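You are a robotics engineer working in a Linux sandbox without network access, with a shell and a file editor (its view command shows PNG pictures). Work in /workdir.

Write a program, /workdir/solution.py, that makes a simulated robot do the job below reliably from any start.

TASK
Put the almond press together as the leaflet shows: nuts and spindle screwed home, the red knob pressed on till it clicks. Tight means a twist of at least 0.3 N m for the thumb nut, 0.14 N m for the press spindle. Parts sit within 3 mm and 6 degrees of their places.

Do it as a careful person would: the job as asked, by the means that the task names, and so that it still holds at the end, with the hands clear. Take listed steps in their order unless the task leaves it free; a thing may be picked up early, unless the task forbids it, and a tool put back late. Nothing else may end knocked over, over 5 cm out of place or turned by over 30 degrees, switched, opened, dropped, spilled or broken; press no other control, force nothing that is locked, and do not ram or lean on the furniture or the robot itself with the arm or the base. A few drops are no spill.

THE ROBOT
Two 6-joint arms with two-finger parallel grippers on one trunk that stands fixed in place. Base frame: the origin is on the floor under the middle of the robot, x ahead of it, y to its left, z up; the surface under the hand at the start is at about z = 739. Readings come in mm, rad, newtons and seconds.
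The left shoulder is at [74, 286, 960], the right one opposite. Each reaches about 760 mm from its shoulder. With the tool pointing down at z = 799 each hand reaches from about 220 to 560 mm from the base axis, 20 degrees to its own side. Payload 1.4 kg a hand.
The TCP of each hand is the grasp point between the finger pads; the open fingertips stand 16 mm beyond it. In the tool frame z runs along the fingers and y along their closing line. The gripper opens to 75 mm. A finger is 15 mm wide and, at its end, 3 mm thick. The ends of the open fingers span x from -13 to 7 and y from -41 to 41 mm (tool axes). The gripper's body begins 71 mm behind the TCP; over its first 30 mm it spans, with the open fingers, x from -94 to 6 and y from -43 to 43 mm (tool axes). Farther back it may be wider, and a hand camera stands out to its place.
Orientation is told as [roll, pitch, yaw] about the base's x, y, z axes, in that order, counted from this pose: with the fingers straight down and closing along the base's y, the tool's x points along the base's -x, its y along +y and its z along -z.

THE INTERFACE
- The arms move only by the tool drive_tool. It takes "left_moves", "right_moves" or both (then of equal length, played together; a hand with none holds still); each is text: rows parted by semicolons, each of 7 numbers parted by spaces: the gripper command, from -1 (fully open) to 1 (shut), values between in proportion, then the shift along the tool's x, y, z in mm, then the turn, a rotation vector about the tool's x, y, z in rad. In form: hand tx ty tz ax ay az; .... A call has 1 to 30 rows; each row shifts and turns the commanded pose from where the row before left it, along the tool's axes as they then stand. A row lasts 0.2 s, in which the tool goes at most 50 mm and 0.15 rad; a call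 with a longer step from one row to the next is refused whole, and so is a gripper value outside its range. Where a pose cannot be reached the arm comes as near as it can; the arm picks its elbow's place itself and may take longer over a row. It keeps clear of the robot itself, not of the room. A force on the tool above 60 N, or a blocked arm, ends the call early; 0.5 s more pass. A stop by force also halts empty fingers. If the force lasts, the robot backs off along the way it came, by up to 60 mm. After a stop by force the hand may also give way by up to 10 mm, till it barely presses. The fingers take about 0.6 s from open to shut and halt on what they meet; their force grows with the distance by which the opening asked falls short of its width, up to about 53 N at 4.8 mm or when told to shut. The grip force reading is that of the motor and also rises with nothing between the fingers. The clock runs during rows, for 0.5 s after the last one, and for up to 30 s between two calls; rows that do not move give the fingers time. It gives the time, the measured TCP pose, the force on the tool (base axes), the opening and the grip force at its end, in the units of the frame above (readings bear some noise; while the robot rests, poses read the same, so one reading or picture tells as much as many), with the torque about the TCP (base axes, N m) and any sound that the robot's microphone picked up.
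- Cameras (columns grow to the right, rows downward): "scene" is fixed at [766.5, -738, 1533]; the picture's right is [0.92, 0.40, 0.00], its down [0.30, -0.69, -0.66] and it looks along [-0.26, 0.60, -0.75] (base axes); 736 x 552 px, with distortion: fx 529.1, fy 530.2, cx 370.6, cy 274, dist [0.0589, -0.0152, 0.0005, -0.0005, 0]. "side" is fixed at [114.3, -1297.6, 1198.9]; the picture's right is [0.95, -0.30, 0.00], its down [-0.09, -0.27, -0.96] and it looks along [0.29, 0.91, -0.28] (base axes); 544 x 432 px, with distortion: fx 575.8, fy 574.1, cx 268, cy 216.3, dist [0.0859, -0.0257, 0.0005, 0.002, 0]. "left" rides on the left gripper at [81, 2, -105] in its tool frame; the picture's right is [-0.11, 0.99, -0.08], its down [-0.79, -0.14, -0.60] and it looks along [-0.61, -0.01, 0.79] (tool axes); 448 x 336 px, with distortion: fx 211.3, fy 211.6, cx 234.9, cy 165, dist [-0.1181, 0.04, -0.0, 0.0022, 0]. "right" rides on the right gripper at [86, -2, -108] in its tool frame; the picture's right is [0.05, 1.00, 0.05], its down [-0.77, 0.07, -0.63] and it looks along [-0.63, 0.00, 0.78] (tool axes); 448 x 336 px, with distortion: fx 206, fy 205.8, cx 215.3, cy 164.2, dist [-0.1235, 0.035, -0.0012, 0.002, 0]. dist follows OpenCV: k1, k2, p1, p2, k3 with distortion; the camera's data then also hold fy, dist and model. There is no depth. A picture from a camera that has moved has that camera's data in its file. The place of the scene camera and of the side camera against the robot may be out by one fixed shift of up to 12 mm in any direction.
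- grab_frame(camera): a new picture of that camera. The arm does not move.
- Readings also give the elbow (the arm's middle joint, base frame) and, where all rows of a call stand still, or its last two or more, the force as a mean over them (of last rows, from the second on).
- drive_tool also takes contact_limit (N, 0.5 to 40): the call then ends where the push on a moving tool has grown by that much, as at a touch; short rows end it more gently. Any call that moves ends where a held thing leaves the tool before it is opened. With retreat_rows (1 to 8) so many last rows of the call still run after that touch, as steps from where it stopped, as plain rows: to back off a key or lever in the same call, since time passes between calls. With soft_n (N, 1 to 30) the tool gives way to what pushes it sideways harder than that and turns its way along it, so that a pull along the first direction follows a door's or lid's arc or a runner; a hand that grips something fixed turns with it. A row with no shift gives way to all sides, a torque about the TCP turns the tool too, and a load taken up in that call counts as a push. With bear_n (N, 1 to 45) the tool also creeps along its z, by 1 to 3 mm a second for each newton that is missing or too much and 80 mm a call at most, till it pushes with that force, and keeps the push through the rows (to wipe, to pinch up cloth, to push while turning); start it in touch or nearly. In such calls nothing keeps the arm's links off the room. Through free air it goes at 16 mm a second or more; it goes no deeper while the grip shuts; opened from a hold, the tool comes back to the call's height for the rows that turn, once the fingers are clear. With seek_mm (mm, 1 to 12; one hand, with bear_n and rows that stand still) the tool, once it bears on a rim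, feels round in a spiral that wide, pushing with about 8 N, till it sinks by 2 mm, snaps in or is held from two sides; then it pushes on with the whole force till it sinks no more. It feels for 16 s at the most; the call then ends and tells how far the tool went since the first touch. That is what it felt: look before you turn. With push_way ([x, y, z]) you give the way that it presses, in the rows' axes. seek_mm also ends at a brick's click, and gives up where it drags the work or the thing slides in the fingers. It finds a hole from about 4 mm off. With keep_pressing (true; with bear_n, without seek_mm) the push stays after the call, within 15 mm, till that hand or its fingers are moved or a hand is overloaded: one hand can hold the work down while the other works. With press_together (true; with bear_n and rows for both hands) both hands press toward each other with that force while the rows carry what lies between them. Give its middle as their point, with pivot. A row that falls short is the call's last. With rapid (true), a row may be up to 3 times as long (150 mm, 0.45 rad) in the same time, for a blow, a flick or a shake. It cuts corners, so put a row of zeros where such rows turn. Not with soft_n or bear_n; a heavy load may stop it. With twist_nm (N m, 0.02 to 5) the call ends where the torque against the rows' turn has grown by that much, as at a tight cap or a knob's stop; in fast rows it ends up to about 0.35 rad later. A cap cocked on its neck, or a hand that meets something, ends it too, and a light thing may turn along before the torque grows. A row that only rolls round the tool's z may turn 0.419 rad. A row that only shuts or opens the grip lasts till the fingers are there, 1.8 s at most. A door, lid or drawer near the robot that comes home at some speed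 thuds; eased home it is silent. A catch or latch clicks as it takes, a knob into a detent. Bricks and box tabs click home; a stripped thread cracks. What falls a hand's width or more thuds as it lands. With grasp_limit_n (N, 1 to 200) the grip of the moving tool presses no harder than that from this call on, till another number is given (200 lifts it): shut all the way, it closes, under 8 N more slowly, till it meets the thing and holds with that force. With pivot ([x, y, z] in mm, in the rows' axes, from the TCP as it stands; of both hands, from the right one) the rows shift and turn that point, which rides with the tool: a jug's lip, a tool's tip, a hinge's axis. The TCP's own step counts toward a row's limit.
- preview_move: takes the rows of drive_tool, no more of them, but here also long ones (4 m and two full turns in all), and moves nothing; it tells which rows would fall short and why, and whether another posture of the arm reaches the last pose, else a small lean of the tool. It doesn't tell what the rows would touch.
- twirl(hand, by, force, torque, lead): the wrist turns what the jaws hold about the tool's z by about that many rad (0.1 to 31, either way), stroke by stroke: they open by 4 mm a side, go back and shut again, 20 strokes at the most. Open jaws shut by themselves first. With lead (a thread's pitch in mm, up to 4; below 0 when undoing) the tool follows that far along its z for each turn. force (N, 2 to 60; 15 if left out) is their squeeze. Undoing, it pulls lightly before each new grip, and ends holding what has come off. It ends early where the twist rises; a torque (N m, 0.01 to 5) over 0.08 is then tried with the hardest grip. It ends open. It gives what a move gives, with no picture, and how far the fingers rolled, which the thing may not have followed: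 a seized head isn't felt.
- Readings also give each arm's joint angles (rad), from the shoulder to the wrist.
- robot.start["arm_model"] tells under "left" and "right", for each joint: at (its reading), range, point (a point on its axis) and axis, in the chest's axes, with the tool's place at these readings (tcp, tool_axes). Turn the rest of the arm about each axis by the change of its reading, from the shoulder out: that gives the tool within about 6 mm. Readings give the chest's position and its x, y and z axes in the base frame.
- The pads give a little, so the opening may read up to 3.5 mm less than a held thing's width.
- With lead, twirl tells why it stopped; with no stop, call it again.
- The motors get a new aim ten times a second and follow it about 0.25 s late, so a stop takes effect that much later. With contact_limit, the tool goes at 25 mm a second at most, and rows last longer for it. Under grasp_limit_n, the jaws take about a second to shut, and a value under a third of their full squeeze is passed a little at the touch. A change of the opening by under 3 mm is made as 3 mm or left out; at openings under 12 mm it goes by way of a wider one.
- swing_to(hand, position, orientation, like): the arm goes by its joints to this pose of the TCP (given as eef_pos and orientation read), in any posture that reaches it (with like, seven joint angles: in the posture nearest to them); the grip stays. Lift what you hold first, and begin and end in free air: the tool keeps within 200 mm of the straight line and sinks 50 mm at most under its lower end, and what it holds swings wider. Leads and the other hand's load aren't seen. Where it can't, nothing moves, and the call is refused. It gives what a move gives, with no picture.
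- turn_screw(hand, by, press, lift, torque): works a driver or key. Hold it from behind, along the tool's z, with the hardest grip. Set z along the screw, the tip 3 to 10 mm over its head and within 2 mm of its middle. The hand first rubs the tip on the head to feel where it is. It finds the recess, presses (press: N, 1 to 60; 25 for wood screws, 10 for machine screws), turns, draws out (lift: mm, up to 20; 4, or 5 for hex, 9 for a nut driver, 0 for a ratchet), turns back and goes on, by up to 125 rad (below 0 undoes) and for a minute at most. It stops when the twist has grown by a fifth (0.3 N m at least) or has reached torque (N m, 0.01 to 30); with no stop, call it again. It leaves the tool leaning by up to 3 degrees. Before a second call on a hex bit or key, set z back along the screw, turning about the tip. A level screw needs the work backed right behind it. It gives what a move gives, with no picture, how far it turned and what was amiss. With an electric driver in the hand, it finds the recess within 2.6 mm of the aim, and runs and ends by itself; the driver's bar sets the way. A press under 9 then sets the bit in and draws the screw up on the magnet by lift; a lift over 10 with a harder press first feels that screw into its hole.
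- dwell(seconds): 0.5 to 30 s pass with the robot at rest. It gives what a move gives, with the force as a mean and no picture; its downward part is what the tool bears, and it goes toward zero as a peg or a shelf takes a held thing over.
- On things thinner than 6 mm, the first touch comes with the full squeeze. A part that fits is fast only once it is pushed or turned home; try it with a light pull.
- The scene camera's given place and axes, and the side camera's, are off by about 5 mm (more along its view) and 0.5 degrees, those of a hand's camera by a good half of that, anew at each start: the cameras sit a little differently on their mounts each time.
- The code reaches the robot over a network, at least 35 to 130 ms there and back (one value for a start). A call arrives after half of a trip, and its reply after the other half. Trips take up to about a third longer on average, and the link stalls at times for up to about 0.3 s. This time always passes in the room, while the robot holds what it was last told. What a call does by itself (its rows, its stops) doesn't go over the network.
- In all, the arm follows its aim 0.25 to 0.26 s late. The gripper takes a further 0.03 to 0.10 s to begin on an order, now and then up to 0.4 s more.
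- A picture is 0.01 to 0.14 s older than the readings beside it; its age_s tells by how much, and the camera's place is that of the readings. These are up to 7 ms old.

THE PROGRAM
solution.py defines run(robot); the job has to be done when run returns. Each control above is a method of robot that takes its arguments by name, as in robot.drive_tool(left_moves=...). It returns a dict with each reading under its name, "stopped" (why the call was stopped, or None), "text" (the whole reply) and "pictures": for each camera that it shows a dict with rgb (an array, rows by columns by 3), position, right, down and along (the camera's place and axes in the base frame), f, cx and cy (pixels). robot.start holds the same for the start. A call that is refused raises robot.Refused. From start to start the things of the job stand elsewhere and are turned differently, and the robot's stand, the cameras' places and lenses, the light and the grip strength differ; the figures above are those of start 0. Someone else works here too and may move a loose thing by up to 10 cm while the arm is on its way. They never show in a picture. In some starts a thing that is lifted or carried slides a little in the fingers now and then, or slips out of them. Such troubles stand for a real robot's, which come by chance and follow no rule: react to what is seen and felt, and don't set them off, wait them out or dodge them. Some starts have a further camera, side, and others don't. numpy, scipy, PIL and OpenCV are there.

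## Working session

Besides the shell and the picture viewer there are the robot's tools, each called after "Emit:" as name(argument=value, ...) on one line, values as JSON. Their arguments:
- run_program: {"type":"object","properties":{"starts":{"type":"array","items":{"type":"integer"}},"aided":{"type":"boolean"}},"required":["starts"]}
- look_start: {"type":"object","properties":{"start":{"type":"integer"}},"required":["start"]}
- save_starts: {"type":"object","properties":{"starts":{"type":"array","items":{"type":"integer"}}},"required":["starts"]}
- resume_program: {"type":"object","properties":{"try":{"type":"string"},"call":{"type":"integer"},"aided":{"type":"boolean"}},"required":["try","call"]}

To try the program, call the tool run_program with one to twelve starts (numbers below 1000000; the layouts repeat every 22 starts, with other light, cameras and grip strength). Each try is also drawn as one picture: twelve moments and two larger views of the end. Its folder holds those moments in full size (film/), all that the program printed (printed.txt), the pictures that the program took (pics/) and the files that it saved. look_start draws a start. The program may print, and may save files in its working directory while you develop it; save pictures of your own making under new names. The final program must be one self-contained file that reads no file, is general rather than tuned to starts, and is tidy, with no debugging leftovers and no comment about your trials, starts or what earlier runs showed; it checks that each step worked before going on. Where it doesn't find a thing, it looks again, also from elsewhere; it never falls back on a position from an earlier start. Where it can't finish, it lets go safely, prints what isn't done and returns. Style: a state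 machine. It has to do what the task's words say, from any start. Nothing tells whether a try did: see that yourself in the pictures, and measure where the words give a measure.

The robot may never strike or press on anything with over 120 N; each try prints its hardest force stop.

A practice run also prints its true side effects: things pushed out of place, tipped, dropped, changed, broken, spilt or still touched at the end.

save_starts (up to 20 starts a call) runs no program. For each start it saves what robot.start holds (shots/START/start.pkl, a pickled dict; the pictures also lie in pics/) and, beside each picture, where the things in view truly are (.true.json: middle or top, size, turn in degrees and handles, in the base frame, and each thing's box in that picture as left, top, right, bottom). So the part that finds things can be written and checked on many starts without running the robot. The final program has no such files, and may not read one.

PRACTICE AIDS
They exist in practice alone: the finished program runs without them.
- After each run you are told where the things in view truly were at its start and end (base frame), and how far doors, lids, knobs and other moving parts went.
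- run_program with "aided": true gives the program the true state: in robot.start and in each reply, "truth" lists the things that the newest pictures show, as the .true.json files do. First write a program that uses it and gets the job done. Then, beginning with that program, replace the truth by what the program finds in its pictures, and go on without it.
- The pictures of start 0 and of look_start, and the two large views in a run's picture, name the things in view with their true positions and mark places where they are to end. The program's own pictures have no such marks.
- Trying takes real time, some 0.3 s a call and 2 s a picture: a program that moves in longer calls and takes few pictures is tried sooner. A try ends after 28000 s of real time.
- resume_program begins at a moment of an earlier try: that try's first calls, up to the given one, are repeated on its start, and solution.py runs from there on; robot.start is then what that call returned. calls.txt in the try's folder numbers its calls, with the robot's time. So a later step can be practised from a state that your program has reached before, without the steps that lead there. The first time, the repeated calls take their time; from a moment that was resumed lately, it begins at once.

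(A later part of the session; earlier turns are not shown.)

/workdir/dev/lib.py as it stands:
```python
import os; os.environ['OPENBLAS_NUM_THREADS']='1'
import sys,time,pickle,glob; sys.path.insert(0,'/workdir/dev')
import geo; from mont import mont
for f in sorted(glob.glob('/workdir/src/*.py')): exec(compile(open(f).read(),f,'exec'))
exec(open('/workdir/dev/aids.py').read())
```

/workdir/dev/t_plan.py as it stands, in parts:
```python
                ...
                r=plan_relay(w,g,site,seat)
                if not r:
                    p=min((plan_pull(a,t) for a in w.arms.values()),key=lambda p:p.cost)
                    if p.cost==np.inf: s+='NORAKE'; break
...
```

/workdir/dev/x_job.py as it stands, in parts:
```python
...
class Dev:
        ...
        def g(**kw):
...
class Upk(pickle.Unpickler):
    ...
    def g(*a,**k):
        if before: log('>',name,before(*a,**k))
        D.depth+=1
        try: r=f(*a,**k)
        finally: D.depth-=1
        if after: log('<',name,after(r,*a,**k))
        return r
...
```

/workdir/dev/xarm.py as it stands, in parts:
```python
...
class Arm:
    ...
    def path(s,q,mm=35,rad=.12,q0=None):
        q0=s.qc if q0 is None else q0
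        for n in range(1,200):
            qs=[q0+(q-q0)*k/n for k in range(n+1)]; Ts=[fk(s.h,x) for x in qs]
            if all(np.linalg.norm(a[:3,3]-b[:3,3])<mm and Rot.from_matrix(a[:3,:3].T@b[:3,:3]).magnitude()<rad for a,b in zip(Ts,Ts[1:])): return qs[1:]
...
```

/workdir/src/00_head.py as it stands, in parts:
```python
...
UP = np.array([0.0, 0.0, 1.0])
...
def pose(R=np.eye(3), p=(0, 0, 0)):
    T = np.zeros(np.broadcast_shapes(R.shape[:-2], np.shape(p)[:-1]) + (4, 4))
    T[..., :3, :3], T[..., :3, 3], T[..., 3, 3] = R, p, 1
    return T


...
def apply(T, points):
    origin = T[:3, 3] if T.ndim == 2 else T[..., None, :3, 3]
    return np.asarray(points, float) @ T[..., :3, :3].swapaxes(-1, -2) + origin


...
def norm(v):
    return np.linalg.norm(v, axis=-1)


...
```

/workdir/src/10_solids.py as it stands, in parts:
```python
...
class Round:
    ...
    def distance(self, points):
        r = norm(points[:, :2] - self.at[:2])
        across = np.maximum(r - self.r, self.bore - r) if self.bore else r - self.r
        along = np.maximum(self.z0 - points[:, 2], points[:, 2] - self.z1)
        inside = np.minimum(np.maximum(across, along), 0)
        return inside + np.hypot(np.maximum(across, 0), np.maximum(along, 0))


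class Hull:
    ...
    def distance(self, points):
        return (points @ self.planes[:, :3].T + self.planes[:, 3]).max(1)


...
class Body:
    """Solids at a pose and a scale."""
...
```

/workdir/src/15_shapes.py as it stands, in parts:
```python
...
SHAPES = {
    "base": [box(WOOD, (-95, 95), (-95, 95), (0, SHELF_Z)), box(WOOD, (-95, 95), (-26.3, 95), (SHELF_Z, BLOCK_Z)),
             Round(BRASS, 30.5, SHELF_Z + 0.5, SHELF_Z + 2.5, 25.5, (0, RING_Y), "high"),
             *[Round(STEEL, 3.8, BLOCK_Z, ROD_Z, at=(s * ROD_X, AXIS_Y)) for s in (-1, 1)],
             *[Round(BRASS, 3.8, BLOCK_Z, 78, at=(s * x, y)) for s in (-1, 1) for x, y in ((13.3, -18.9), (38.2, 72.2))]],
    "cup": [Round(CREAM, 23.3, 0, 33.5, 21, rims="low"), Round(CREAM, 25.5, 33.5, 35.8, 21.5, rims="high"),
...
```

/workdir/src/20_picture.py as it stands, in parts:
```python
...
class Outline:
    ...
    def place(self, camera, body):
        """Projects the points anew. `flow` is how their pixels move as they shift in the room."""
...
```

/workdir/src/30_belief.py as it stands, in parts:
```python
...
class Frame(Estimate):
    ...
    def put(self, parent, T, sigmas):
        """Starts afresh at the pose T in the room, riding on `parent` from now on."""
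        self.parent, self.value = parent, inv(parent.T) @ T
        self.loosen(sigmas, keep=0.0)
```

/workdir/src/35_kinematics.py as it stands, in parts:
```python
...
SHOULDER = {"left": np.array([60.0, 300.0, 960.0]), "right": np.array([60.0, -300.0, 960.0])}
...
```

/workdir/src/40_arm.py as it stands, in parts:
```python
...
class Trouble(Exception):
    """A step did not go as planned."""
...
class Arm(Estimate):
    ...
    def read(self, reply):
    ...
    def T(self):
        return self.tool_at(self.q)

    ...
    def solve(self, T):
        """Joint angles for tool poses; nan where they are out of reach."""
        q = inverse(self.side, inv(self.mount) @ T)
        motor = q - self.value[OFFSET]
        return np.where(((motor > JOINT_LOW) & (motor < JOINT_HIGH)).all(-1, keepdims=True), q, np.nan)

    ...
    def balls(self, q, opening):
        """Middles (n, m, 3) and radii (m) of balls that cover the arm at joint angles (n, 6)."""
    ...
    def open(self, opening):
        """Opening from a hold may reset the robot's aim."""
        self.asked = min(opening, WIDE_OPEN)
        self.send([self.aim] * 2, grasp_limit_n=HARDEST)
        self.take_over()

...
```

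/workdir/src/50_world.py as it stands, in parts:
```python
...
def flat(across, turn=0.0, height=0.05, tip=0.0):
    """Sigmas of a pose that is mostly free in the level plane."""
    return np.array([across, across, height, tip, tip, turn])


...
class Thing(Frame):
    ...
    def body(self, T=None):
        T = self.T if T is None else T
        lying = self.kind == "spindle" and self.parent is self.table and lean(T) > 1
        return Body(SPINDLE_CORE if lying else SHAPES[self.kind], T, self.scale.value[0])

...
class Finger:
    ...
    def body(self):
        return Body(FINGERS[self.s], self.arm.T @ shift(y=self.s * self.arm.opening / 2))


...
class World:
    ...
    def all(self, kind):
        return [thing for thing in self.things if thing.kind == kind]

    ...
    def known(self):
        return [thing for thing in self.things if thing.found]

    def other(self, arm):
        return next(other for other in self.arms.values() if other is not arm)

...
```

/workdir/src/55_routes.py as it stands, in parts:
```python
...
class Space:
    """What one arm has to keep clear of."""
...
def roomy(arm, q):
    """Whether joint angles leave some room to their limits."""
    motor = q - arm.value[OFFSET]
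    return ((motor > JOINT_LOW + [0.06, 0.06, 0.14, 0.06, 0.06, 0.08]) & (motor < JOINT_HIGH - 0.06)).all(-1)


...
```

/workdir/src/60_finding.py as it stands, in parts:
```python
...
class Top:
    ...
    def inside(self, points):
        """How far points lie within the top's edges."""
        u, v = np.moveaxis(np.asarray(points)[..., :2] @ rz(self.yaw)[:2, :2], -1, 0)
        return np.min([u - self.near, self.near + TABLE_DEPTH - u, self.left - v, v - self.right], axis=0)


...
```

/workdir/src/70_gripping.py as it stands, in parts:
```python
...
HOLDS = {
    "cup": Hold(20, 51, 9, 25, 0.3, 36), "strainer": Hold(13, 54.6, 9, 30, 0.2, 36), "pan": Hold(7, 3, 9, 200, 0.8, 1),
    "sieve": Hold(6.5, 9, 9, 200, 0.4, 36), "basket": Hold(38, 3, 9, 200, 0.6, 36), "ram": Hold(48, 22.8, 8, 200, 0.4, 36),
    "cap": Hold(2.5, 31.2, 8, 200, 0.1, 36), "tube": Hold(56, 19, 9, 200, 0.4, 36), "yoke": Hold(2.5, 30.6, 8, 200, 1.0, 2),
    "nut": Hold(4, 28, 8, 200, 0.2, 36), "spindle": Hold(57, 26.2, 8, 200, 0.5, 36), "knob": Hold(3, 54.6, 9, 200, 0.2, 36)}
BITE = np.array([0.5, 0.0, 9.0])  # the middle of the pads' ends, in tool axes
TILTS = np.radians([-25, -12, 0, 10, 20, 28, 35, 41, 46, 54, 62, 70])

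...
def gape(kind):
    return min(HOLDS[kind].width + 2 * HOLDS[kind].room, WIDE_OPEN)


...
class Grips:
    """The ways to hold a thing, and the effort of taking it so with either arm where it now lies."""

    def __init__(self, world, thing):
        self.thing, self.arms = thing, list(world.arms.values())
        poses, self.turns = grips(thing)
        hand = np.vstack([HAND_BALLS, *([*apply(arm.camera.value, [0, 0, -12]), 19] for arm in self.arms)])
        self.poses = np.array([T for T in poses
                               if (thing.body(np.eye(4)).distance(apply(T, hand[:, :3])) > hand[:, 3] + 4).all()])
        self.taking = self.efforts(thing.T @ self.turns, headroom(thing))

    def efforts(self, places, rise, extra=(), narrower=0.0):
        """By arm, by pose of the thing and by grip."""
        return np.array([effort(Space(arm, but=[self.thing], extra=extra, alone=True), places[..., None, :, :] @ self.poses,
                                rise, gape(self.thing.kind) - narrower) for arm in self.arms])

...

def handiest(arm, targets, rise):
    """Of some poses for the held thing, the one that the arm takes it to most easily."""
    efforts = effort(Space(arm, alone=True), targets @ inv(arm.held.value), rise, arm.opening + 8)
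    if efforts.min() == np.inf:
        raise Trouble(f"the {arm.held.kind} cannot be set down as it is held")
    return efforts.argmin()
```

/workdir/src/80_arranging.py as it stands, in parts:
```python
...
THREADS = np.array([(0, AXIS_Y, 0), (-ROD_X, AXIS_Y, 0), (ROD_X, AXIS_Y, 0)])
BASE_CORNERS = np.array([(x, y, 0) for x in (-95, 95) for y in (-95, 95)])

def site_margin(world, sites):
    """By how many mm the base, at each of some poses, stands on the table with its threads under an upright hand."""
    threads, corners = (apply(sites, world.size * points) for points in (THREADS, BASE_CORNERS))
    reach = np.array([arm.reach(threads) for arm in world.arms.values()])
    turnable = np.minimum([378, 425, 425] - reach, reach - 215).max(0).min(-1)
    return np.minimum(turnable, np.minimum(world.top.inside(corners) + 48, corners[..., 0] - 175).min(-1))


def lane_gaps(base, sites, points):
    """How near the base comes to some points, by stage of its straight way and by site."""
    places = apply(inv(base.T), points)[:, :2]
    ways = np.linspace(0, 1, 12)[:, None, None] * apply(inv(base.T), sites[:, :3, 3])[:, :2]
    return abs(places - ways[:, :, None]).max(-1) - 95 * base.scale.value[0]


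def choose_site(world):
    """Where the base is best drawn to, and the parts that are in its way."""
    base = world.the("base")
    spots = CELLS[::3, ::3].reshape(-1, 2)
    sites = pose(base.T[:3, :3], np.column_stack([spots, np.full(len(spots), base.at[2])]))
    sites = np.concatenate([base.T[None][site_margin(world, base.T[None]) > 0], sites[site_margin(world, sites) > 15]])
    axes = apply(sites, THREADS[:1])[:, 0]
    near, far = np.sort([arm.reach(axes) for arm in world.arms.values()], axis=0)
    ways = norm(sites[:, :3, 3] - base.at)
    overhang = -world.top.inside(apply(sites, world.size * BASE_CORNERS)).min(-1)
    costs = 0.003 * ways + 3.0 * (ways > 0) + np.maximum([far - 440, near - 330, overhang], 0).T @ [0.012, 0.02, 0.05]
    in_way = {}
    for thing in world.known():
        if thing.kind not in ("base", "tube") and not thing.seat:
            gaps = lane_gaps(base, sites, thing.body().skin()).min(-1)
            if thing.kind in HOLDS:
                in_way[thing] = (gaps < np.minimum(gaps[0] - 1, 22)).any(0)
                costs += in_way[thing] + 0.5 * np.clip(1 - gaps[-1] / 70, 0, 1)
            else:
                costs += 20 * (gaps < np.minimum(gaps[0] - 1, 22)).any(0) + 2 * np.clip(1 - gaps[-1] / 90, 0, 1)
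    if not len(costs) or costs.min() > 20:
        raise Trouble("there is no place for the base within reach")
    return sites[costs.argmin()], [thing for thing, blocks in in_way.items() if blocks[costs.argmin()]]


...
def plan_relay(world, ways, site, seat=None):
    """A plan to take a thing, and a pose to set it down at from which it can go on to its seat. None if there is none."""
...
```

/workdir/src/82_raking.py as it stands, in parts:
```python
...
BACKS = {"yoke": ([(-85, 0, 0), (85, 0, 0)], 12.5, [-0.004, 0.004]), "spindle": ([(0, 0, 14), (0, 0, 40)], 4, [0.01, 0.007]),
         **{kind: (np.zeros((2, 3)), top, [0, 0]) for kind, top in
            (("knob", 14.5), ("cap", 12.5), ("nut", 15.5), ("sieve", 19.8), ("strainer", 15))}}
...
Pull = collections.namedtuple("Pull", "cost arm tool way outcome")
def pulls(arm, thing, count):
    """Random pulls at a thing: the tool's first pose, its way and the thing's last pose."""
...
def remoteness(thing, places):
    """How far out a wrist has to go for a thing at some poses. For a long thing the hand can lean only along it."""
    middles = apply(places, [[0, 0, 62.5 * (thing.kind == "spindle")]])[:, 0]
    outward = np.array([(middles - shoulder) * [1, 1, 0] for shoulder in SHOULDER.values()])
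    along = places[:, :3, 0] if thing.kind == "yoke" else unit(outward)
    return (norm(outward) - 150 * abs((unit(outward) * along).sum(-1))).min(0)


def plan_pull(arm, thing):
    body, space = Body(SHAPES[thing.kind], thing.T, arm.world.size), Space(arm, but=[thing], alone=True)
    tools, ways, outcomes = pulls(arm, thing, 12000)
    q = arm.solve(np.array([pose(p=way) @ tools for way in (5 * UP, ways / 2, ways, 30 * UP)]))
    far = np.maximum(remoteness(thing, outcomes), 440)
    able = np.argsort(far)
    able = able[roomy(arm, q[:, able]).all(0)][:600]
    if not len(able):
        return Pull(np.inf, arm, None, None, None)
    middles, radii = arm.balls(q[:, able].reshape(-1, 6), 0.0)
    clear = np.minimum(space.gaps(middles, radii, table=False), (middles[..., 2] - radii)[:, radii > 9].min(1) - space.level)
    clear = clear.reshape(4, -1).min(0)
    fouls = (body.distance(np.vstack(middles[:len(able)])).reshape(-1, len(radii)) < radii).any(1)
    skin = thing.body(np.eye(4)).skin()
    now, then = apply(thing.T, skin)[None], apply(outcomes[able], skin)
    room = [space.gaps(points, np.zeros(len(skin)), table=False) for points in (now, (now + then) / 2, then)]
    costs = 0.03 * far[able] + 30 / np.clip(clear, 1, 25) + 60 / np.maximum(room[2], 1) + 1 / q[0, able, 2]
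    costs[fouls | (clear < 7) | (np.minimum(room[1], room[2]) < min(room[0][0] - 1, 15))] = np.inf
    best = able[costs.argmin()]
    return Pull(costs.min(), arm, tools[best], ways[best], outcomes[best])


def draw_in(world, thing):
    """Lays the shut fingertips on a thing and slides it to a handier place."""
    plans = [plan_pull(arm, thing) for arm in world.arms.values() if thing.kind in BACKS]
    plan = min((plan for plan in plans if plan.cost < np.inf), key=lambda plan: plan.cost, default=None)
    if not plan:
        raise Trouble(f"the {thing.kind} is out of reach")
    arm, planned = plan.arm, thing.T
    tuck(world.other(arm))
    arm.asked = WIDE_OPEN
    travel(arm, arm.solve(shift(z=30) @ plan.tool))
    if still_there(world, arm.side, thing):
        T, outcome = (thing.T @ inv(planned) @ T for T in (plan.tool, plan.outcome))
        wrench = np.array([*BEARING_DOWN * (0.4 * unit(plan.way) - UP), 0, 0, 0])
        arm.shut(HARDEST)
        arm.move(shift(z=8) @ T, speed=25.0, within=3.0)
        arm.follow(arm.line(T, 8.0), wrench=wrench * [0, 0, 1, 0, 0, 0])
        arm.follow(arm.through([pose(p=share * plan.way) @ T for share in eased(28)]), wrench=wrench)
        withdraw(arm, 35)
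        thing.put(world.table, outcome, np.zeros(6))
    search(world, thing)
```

```bash
cd /workdir && python3 - <<'E'
import sys; sys.path.insert(0,'dev'); from ed import sub
s=open('src/80_arranging.py').read()
a=s.index('def site_margin'); b=s.index('def lane_gaps')
s=s[:a]+'''def site_margins(world, sites):
    """By how many mm the base, at each of some poses, has its threads under an upright hand, stands on the table,
    and keeps off the robot's stand."""
    threads, corners = (apply(sites, world.size * points) for points in (THREADS, BASE_CORNERS))
    reach = np.array([arm.reach(threads) for arm in world.arms.values()])
    turnable = np.minimum([395, 440, 440] - reach, reach - 200).max(0)
    return np.array([turnable.min(-1), world.top.inside(corners).min(-1) + 48, corners[..., 0].min(-1) - 175])


def off_line(points, a, b):
    """Level distance of points from the line between two others."""
    points, way = (points - a)[..., :2], (b - a)[:2]
    return norm(points - np.clip(points @ way / (way @ way), 0, 1)[..., None] * way)


'''+s[b:]
a=s.index('    sites = np.concatenate([base.T'); b=s.index('    if not len(costs) or')
s=s[:a]+'''    sites = np.concatenate([some[site_margins(world, some).min(0) > least] for some, least in ((base.T[None], 0), (sites, 15))])
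    threads, ways = apply(sites, THREADS), norm(sites[:, :3, 3] - base.at)
    far_reach = np.max([arm.reach(threads[:, 0]) for arm in world.arms.values()], axis=0)
    costs, in_way = 0.003 * ways + 3.0 * (ways > 0) + 0.012 * np.maximum(far_reach - 440, 0), {}
    costs += np.maximum([60, 48, 0] - site_margins(world, sites).T, 0) @ [0.02, 0.05, 0]
    for thing in world.known():
        if thing.kind not in ("base", "tube") and not thing.seat:
            skin = thing.body().skin()
            gaps = lane_gaps(base, sites, skin).min(-1)
            blocks = (gaps < np.minimum(gaps[0] - 1, 22)).any(0)
            if thing.kind in HOLDS:
                arm = min(world.arms.values(), key=lambda arm: arm.reach(skin).min())
                under_arm = off_line(threads, SHOULDER[arm.side], thing.at).min(-1) < np.where(ways > 0, 105, 85)
                costs += blocks + 0.5 * np.clip(1 - gaps[-1] / 70, 0, 1) + 6 * under_arm * (arm.reach(skin).min() > 660)
                in_way[thing] = blocks
            else:
                costs += 30 * blocks + 2 * np.clip(1 - gaps[-1] / 90, 0, 1)
'''+s[b:].replace('costs.min() > 20','costs.min() > 30')
open('src/80_arranging.py','w').write(s)

sub('src/70_gripping.py','''    def __init__(self, world, thing):
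        self.thing, self.arms = thing, list(world.arms.values())''','''    def __init__(self, world, thing, without=()):
        self.thing, self.arms, self.without = thing, list(world.arms.values()), [thing, *without]''')
sub('src/70_gripping.py','Space(arm, but=[self.thing], extra=extra, alone=True)','Space(arm, but=self.without, extra=extra, alone=True)')
sub('src/70_gripping.py','''def handiest(''','''def hindrance(world, thing):
    """The loose part that most keeps the hands from a thing, or None."""
    loose = [other for other in world.known() if other.kind in HOLDS and not other.seat and other is not thing]
    plan = Grips(world, thing, without=loose).plan()
    if not plan:
        return None
    (middles,), radii = plan.arm.balls(plan.arm.solve(thing.T @ plan.grip)[None], gape(thing.kind))
    gaps = {other: (other.body().distance(middles) - radii).min() for other in loose}
    return min((other for other in loose if gaps[other] < 10), key=gaps.get, default=None)


def handiest(''')
s=open('dev/t_plan.py').read()
s=s.replace("""                if not r:
""","""                h=None if r or g.plan() else hindrance(w,t)
                if h:
                    r=plan_relay(w,Grips(w,h),site); s+='~'+h.kind+' '; h.put(w.table,r[1],flat(1)); continue
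                if not r:
""")
open('dev/t_plan.py','w').write(s)
E
unset K; (python3 dev/t_plan.py 7 9 12 14 > /tmp/p1 & python3 dev/t_plan.py 15 16 17 19 > /tmp/p2; wait; cat /tmp/p1 /tmp/p2)
```

```text
7 32s ~pan ~nut site [ 350. -125.] l34:2.2 l7:4.8 r34:2.8 r7:4.2 cup:l20/0.5 strainer:l10/0.6 pan:>l10/0.2>r10/0.6 sieve:r28/1.2 basket: ram:l35/0.8 cap:r10/0.5 tube:r28/0.8 tube:r28/0.7 yoke:r10/0.3 nut:r10/0.5 nut:l35/0.8 spindle:>r42/1.2>l50/0.9 knob:R(r 18.7 t42 L109 552->475)r35/1.0
9 18s ~basket site [365. 160.] l34:2.9 l7:4.1 r34:2.2 r7:4.7 cup:l41/1.7 strainer:r35/1.1 pan:l12/0.9 sieve:l10/0.7 basket:l10/0.3 ram:l10/0.4 cap:l0/0.7 tube:l35/1.1 tube:l35/1.1 yoke:>r12/0.3>l10/0.4 nut:l35/0.8 nut:l46/1.3 spindle:r50/1.4 knob:r41/1.1
12 36s ~strainer ~pan site [350. 280.] l34:2.2 l7:4.3 r7:4.8 cup:l41/2.3 strainer:l10/0.5 pan:l12/1.0 sieve:l41/1.3 basket:l20/0.7 ram:l10/0.4 cap:>r28/0.4>l10/0.5 tube:l46/1.3 tube:r54/1.7 yoke:l35/1.5 nut:l10/0.5 nut:l10/0.4 spindle:R(r 20.9 t46 L107 543->508)>r48/1.4>l62/1.2 knob:l10/0.3
14 23s ~cup site [380. 205.] l34:2.2 l7:4.6 r7:4.9 cup:l10/0.5 strainer:l10/0.7 pan:l20/1.7 sieve:r46/1.5 basket:l10/0.4 ram:l35/0.8 cap:l10/0.5 tube:l54/1.7 tube:r41/1.1 yoke:r46/2.4 nut:>r10/0.2>l10/0.4 nut:r35/1.1 spindle:>l52/1.7>l62/1.4 knob:l20/0.4
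15 28s ~cup ~nut ~pan ~nut site [350. 220.] l34:2.6 l7:4.3 r34:2.3 r7:5.0 cup:l10/0.6 strainer:l20/1.0 pan:l46/4.4 sieve:l20/0.6 basket:l12/0.3 ram:l28/0.6 cap:l12/0.7 tube:l28/0.8 tube:l46/1.3 yoke:R(r 20.0 t51 L109 662->545)R(r 16.7 t41 L106 545->441)l28/0.7 nut:l10/0.4 nut:l10/0.4 spindle:r56/1.5 knob:l28/0.5
16 28s ~cup ~ram site [ 365. -140.] l34:6.5 l7:4.8 r34:2.2 r7:4.6 cup:r10/0.4 strainer:NORAKE pan:r46/3.1 sieve:r10/0.5 basket:l28/0.5 ram:r28/0.7 cap:r20/0.7 tube:r20/0.8 tube:r20/0.6 yoke:r0/0.6 nut:r10/0.4 nut:r10/0.8 spindle:>r35/0.7>r50/1.0 knob:r28/0.7
17 38s ~cup ~pan ~nut site [365. 280.] l34:2.4 l7:4.2 r34:3.0 r7:5.9 cup:l10/0.6 strainer:l10/0.8 pan:l20/1.5 sieve:l35/1.1 basket:l10/0.3 ram:l28/0.6 cap:l12/0.6 tube:l41/1.1 tube:l54/1.7 yoke:R(l 20.4 t56 L100 646->535)R(l 17.7 t26 L103 535->462)l35/1.1 nut:l10/0.4 nut:l10/0.4 spindle:>r4/0.3>l50/1.2 knob:>r10/0.2>l10/0.3
19 35s ~pan ~sieve ~ram site [365. 385.] l34:2.8 l7:4.3 r7:5.4 cup:l12/0.5 strainer:l41/1.6 pan:l20/0.9 sieve:l10/0.6 basket:l20/0.4 ram:l10/0.4 cap:l10/0.5 tube:l35/1.0 tube:l28/0.7 yoke:l10/0.3 nut:>r10/0.2>l10/0.4 nut:l20/0.5 spindle:R(l 19.6 t59 L102 596->511)>l48/1.8>l50/1.1 knob:l10/0.3
```

```bash
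cd /workdir && python3 - <<'E'
import sys; sys.path.insert(0,'dev'); from ed import sub
s=open('src/82_raking.py').read()
a=s.index('def plan_pull'); b=s.index('    arm, planned = plan.arm, thing.T')
s=s[:a]+'''def plan_pulls(arm, thing):
    """The pulls that an arm can make with nothing in its way."""
    body, space = Body(SHAPES[thing.kind], thing.T, arm.world.size), Space(arm, but=[thing], alone=True)
    tools, ways, outcomes = pulls(arm, thing, 12000)
    q = arm.solve(np.array([pose(p=way) @ tools for way in (5 * UP, ways / 2, ways, 30 * UP)]))
    far, (far_now,) = (np.maximum(remoteness(thing, places), 440) for places in (outcomes, thing.T[None]))
    able = np.flatnonzero(roomy(arm, q).all(0) & (far <= far_now))[:800]
    if not len(able):
        return []
    middles, radii = arm.balls(q[:, able].reshape(-1, 6), 0.0)
    clear = np.minimum(space.gaps(middles, radii, table=False), (middles[..., 2] - radii)[:, radii > 9].min(1) - space.level)
    clear = clear.reshape(4, -1).min(0)
    fouls = (body.distance(np.vstack(middles[:len(able)])).reshape(-1, len(radii)) < radii).any(1)
    skin = thing.body(np.eye(4)).skin()
    now, then = apply(thing.T, skin)[None], apply(outcomes[able], skin)
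    room = [space.gaps(points, np.zeros(len(skin)), table=False) for points in (now, (now + then) / 2, then)]
    costs = 0.03 * far[able] + 30 / np.clip(clear, 1, 25) + 60 / np.maximum(room[2], 1) + 1 / q[0, able, 2]
    free = ~fouls & (clear > 7) & (np.minimum(room[1], room[2]) > min(room[0][0] - 1, 15))
    return [Pull(cost, arm, tools[i], ways[i], outcomes[i]) for cost, i in zip(costs[free], able[free])]


def best_pull(world, ways):
    """Of the pulls at a thing, the one after which it is most easily gripped."""
    thing = ways.thing
    plans = sorted((plan for arm in world.arms.values() if thing.kind in BACKS for plan in plan_pulls(arm, thing)),
                   key=lambda plan: plan.cost)
    if not plans:
        raise Trouble(f"the {thing.kind} is out of reach")
    plans = plans[:5] + plans[5::1 + len(plans) // 20]
    efforts = ways.efforts(np.array([plan.outcome for plan in plans])[:, None] @ ways.turns, 35).min((0, 2, 3))
    return plans[(np.minimum(efforts, 5) + [plan.cost for plan in plans]).argmin()]


def draw_in(world, thing, plan):
    """Lays the shut fingertips on a thing and slides it to a handier place."""
'''+s[b:]
open('src/82_raking.py','w').write(s)
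s=open('dev/t_plan.py').read()
s=s.replace("p=min((plan_pull(a,t) for a in w.arms.values()),key=lambda p:p.cost)","p=best_pull(w,g)")
open('dev/t_plan.py','w').write(s)
sub('src/70_gripping.py','41, 46, 54, 62, 70]','41, 46, 50, 55, 62, 70]')
E
export K="spindle yoke knob strainer"; (python3 dev/t_plan.py 3 7 12 > /tmp/p1 & python3 dev/t_plan.py 16 17 19 > /tmp/p2; wait; cat /tmp/p1 /tmp/p2 | sed -E 's/ [a-z]+: / /g; s/ [a-z]+: / /g; s/ [a-z]+: / /g')
```

```text
3 13s ~pan ~nut site [365. 145.] l34:2.4 l7:4.9 r7:4.4 strainer:l10/0.5 yoke:R(r 18.4 t26 L107 587->481)r35/1.2 spindle:r50/1.0 knob:l10/0.3
7 26s ~pan ~nut site [ 350. -125.] l34:2.2 l7:4.8 r34:2.8 r7:4.2 strainer:l10/0.6 yoke:r10/0.3 spindle:>r42/1.2>l50/0.9 knob:R(r 19.0 t44 L71 552->480)r35/1.0
12 28s ~strainer ~pan site [350. 280.] l34:2.2 l7:4.3 r7:4.8 strainer:l10/0.5 yoke:l35/1.5 spindle:R(r 20.9 t46 L107 543->508)>r48/1.4>r62/1.5 knob:l10/0.3
16 27s ~cup ~ram site [ 365. -140.] l34:6.5 l7:4.8 r34:2.2 r7:4.6 strainer:R(r 19.5 t41 L93 525->507)r46/2.1 yoke:r0/0.6 spindle:>r35/0.7>r50/1.0 knob:r28/0.7
17 34s ~cup ~pan ~nut site [365. 280.] l34:2.4 l7:4.2 r34:2.9 r7:5.9 strainer:l10/0.8 yoke:R(l 20.6 t47 L105 646->533)l50/2.5 spindle:>r10/0.4>l62/1.3 knob:>r10/0.2>l10/0.3
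19 33s ~pan ~sieve ~ram site [365. 385.] l34:2.8 l7:4.3 r7:5.4 strainer:l41/1.6 yoke:l10/0.3 spindle:R(l 19.7 t55 L107 596->521)>l55/2.5>l50/1.2 knob:l10/0.3
```

```bash
cd /workdir; wc -l src/*.py dev/*.py
```

```text
   101 src/00_head.py
   137 src/10_solids.py
    47 src/15_shapes.py
   183 src/20_picture.py
    92 src/30_belief.py
    58 src/35_kinematics.py
   274 src/40_arm.py
   212 src/50_world.py
   101 src/55_routes.py
   250 src/60_finding.py
   104 src/65_looking.py
   122 src/70_gripping.py
   159 src/75_handling.py
   139 src/80_arranging.py
    86 src/82_raking.py
   115 src/85_fastening.py
   109 src/90_job.py
    13 dev/aids.py
     7 dev/build.py
     2 dev/ed.py
    59 dev/fit0.py
    38 dev/fit1.py
    43 dev/fit2.py
    24 dev/fit3.py
    17 dev/fit4.py
    50 dev/geo.py
    24 dev/harness.py
    25 dev/hooks.py
     5 dev/lib.py
     4 dev/m.py
     9 dev/mont.py
    18 dev/plot.py
    34 dev/shapes_p.py
     8 dev/t_cache.py
    13 dev/t_cal.py
    32 dev/t_find.py
    16 dev/t_leaf.py
    10 dev/t_maps.py
    43 dev/t_plan.py
    13 dev/t_stats.py
    10 dev/t_zoom.py
     9 dev/x_e1.py
    87 dev/x_job.py
    19 dev/x_survey.py
    45 dev/xarm.py
  2966 total
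```

```bash
cd /workdir; cat src/90_job.py src/75_handling.py
```

```text
# ---------------------------------------------------------------- the job

# The leaflet's steps: the part, what it goes on, its place there, and how deep it goes in or over.
STEPS = [
    ("cup", "base", (0, RING_Y, SHELF_Z + 1.3), 3), ("strainer", "cup", (0, 0, 21.5), 14),
    ("pan", "base", (0, AXIS_Y, BLOCK_Z + 1.2), 7), ("sieve", "pan", (0, 0, 4.5), 12), ("basket", "pan", (0, 0, 8), 8),
    ("ram", "basket", (0, 0, 0.5), 57), ("cap", "ram", (0, 0, 57), 8),
    *[("tube", "base", (x, AXIS_Y, BLOCK_Z + 1), 127.5) for x in (-ROD_X, ROD_X)], ("yoke", "base", (0, AXIS_Y, 172.7), 26.3),
    *[("nut", "base", (x, AXIS_Y, 193), 6) for x in (-ROD_X, ROD_X)],
    ("spindle", "yoke", (0, 0, -10.3), 30), ("knob", "spindle", (0, 0, 70.3), 9.3)]


class Job:
    """The state machine. Each state is a method that does its step, checks it and returns the next state."""

    def __init__(self, robot):
        self.world = world = World(robot)
        self.seats = [Seat(kind, world.the(host), place, depth) for kind, host, place, depth in STEPS]
        self.state = self.look_round
        self.site = self.thing = self.plan = self.stopover = None

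    def look_round(self):
        for arm in self.world.arms.values():
            arm.take_over()
        for stray in (0.0, 0.3, 0.3):
            survey(self.world, stray)
            missing = [thing.kind for thing in self.world.things if not thing.found]
            if not missing:
                return self.make_room
        raise Trouble(f"the {missing[0]} is not to be seen")

    def make_room(self):
        world = self.world
        self.site, in_way = choose_site(world)
        for self.thing in in_way:
            relay = plan_relay(world, Grips(world, self.thing), self.site)
            if relay:
                self.plan, self.stopover = relay
                return self.take
        if in_way:
            raise Trouble("the base's way cannot be cleared")
        return self.draw_base if norm(self.site[:3, 3] - world.the("base").at) > 0 else self.choose

    def draw_base(self):
        drag(self.world, self.site)
        return self.make_room

    def choose(self):
        if not self.seats:
            return None
        world, seat = self.world, self.seats[0]
        self.thing = next(thing for thing in world.all(seat.kind) if not thing.seat)
        ways = Grips(world, self.thing)
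        self.plan, self.stopover = ways.plan(ways.fitting(seat)), None
        if not self.plan:
            relay = plan_relay(world, ways, world.the("base").T, seat)
            if not relay:
                raise Trouble(f"the {seat.kind} is out of reach")
            self.plan, self.stopover = relay
        return self.take

    def take(self):
        tuck(self.world.other(self.plan.arm))
        if not pick(self.plan, self.thing):
            return self.make_room
        return self.fit if self.stopover is None else self.put_aside

    def put_aside(self):
        set_down(self.plan.arm, self.stopover @ grips(self.thing)[1])
        return self.make_room

    def fit(self):
        fitting = Fitting(self.plan.arm, self.seats[0])
        fitting.approach()
        fitting.enter()
        fitting.lower()
        fitting.release()
        return self.screw if self.thing.kind in THREADED else self.press if self.thing.kind == "knob" else self.tick_off

    def screw(self):
        screwing = Screwing(self.world, self.thing)
        thread, strokes = screwing.thread, screwing.thread.travel / screwing.advance
        screwing.come()
        for count in range(int(2 * strokes) + 6):
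            if screwing.left() > 0 and count < 2 * strokes:
                screwing.stroke(12 if count < strokes + 3 else 24)
            elif screwing.tighten() > thread.tight + 0.04:
                withdraw(screwing.arm, 35)
                return self.tick_off
        raise Trouble(f"the {self.thing.kind} does not get tight")

    def press(self):
        if not press_on(self.world, self.thing):
            raise Trouble("the knob has not clicked")
        return self.tick_off

    def tick_off(self):
        self.seats.pop(0)
        self.world.heard = ""
        return self.choose

    def step(self):
        self.state = self.state()


def run(robot):
    job = Job(robot)
    while job.state:
        job.step()
# ---------------------------------------------------------------- picking up and setting down

class Seat:
    """Where a part belongs: a place on its host, and how deep it goes in or over from the top."""

    def __init__(self, kind, host, place, depth):
        self.kind, self.host, self.place, self.nominal_depth = kind, host, place, depth

    @property
    def depth(self):
        return self.nominal_depth * self.host.scale.value[0]

    def pose(self, height=0.0):
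        base = self.host.parent if self.host.seat else self.host
        return pose(base.T[:3, :3], self.host.point(*self.place)[:3, 3] + height * UP)


def grasp(arm, T, rise, width, squeeze):
    """Comes straight down on a tool pose and shuts the jaws on something of about this width."""
    above = shift(z=rise) @ T
    arm.follow(arm.line(above, 40.0), settle=3)
    arm.move(T, speed=30.0, within=1.5)
    arm.shut(squeeze)
    if not max(width - 5, 0.4) < arm.opening < width + 4.5:
        raise Trouble(f"the jaws shut to {arm.opening:.1f} mm, not to {width:.0f}")


def pick(plan, thing):
    """Takes a thing up after a close look. False, with nothing touched, if the plan no longer suits."""
    arm, hold, rise = plan.arm, HOLDS[thing.kind], headroom(thing)
    world, planned = arm.world, thing.T @ plan.grip
    arm.asked = WIDE_OPEN
    travel(arm, arm.solve(shift(z=rise) @ planned))
    if not still_there(world, arm.side, thing):
        search(world, thing)
        return False
    T = thing.T @ plan.grip
    if norm(gap(planned, T) * [1, 1, 0.5, 0, 0, 60]) > 8 or np.isnan(arm.solve(np.array([T, shift(z=rise) @ T]))).any():
        return False
    arm.asked = gape(thing.kind)
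    grasp(arm, T, rise - 8, hold.width * world.size, hold.squeeze)
    bite, ideal = pose(p=BITE), inv(plan.grip)
    slid = gap(bite, inv(arm.T) @ T @ bite) * [1, 0, 1, 0, 1, 0]
    thing.put(arm, arm.T @ nudge(bite, slid) @ inv(bite) @ ideal, np.zeros(6))
    thing.loosen(thing.play(BITE, [1.2, 0.4, 1.0, 0.012, 0.025, 0.02] if hold.width > 5 else [1.2, 0.8, 1, 0.05, 0.04, 0.1]))
    arm.held, arm.load, thing.seat = thing, hold.weight, None
    arm.follow(arm.line(shift(z=rise) @ T, 35.0))
    return True


def let_go(arm, parent, T):
    """Opens the jaws round the held thing, which is to rest at about the pose T, and draws the hand off upward."""
    thing = arm.held
    arm.held, arm.load = None, 0.0
    thing.put(parent, T, flat(1.2, 0.015, 0.05, 0.0) if parent is arm.world.table else flat(1.0, 0.015, 1.2, 0.02))
    arm.open(gape(thing.kind) - 4)
    withdraw(arm, 60.0 if thing.kind == "tube" else 35.0)


def withdraw(arm, rise):
    """Lifts the hand straight up, as far as the arm goes."""
    path = arm.solve(np.array([shift(z=share * rise) @ arm.T for share in eased(2 + int(rise / 8))]))
    path = path[~np.isnan(path[:, 0])]
    if len(path):
        arm.follow(path, touching=True)


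def carry(arm, target):
    """Takes the held thing to a pose in free air, and sees how it sits in the jaws by now."""
    thing, world = arm.held, arm.world
    travel(arm, arm.through([target @ inv(thing.value)])[0])
    picture = world.picture(arm.side)
    world.anchor(picture, but=[thing])
    world.track(picture, thing, [thing.play(BITE, k * np.array([1, 0.1, 1, 0.01, 0.03, 0.005])) for k in (0.5, 4)])


def set_down(arm, targets):
    """Sets the held thing on the table at one of some poses."""
    thing, world = arm.held, arm.world
    target = inv(world.table.T) @ targets[handiest(arm, targets, 30)]
    carry(arm, shift(z=30) @ world.table.T @ target)
    target = world.table.T @ target
    arm.move(shift(z=6) @ target @ inv(thing.value), speed=30.0)
    arm.follow(arm.line(shift(z=-3) @ target @ inv(thing.value), 10.0), touching=True)
    let_go(arm, world.table, pose(target[:3, :3], [*thing.at[:2], target[2, 3]]))
    if not still_there(world, arm.side, thing):
        search(world, thing)


class Fitting:
    """Brings the held part into its seat, watched by both hands' cameras and the fixed one."""

    def __init__(self, arm, seat):
        self.arm, self.world, self.thing, self.seat = arm, arm.world, arm.held, seat
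        turns = spins(HOLDS[seat.kind].turns)
        self.turn = turns[handiest(arm, seat.pose() @ turns, seat.depth + 14)]
        self.cameras = [arm.side, "scene"]

    def tool(self, height, aside=(0, 0)):
        """The tool pose that has the part so high above its seat."""
        return shift(*aside) @ self.seat.pose(height) @ self.turn @ inv(self.thing.value)

    def height(self):
        return self.thing.at[2] - self.seat.pose()[2, 3]

    def watch(self):
        parts = [thing for thing in self.world.known() if thing.seat or thing.kind == "base" or thing is self.thing]
        return measure(self.world, self.cameras, parts)[self.thing]

    def approach(self):
        arm, helper = self.arm, self.world.other(self.arm)
        carry(arm, self.seat.pose(self.seat.depth + 14) @ self.turn)
        if look_at(helper, self.thing.at, [self.thing, self.seat.host], unlike=arm.camera.T[:3, 3]):
            self.cameras.append(helper.side)
        self.watch()

    def line_up(self, aside):
        """Sets the wrist so that a dip of the shoulder alone leads the part into the seat's mouth."""
        arm = self.arm
        for attempt in range(6):
            mouth = arm.pinpoint(self.tool(self.seat.depth, aside), self.thing.value[:3, 3])
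            if attempt == 5 or norm((mouth - arm.q)[3:] * [250, 180, 80]) < 0.45:
                return mouth
            arm.turn_joints(np.concatenate([arm.q[:3], mouth[3:]]), 2, settle=4)

    def dip(self, mouth, depth):
        goal, reach = self.arm.q, self.arm.reach(self.thing.at) - 20
        goal[1] = mouth[1] + depth / reach
        self.arm.turn_joints(goal, 2 + int(abs(goal[1] - self.arm.q[1]) * reach / 1.6), touching=True)

    def enter(self):
        """Pecks at the mouth, looking anew each time and trying ever further round it, till the part goes in."""
        arm, thing, depth = self.arm, self.thing, self.seat.depth
        for attempt in range(12):
            aside = 0.9 * math.sqrt(max(attempt - 1, 0)) * heading(2.4 * attempt)[:2]
            arm.move(self.tool(depth + 4.5, aside), speed=20.0, within=2.0)
            self.watch()
            self.dip(self.line_up(aside), min(depth + 3, 8))
            if self.height() < max(depth - 4, 1.8):
                return
            thing.loosen(thing.play(BITE, [0.5, 0.1, 0.5, 0.01, 0.02, 0.003]))
            withdraw(arm, 5)
        raise Trouble(f"the {thing.kind} does not go in")

    def lower(self):
        """Takes the part down to the bottom of its seat, with a small circling where it sticks."""
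        arm = self.arm
        arm.follow(arm.line(self.tool(-3), 18.0), touching=True)
        for radius in (2, 3.5, 5):
            if self.height() < 2.5:
                return
            circle = [self.tool(max(self.height() - 8, -3), radius * heading(a)[:2]) for a in np.linspace(0, 2 * PI, 12)]
            arm.follow(arm.through([arm.T, *circle]), touching=True)
            arm.follow(arm.line(self.tool(-3), 18.0), touching=True)

    def release(self):
        self.thing.seat = self.seat
        let_go(self.arm, self.world.the("base"), pose(p=self.thing.at - self.seat.pose()[:3, 3]) @ self.seat.pose() @ self.turn)
        self.watch()
```

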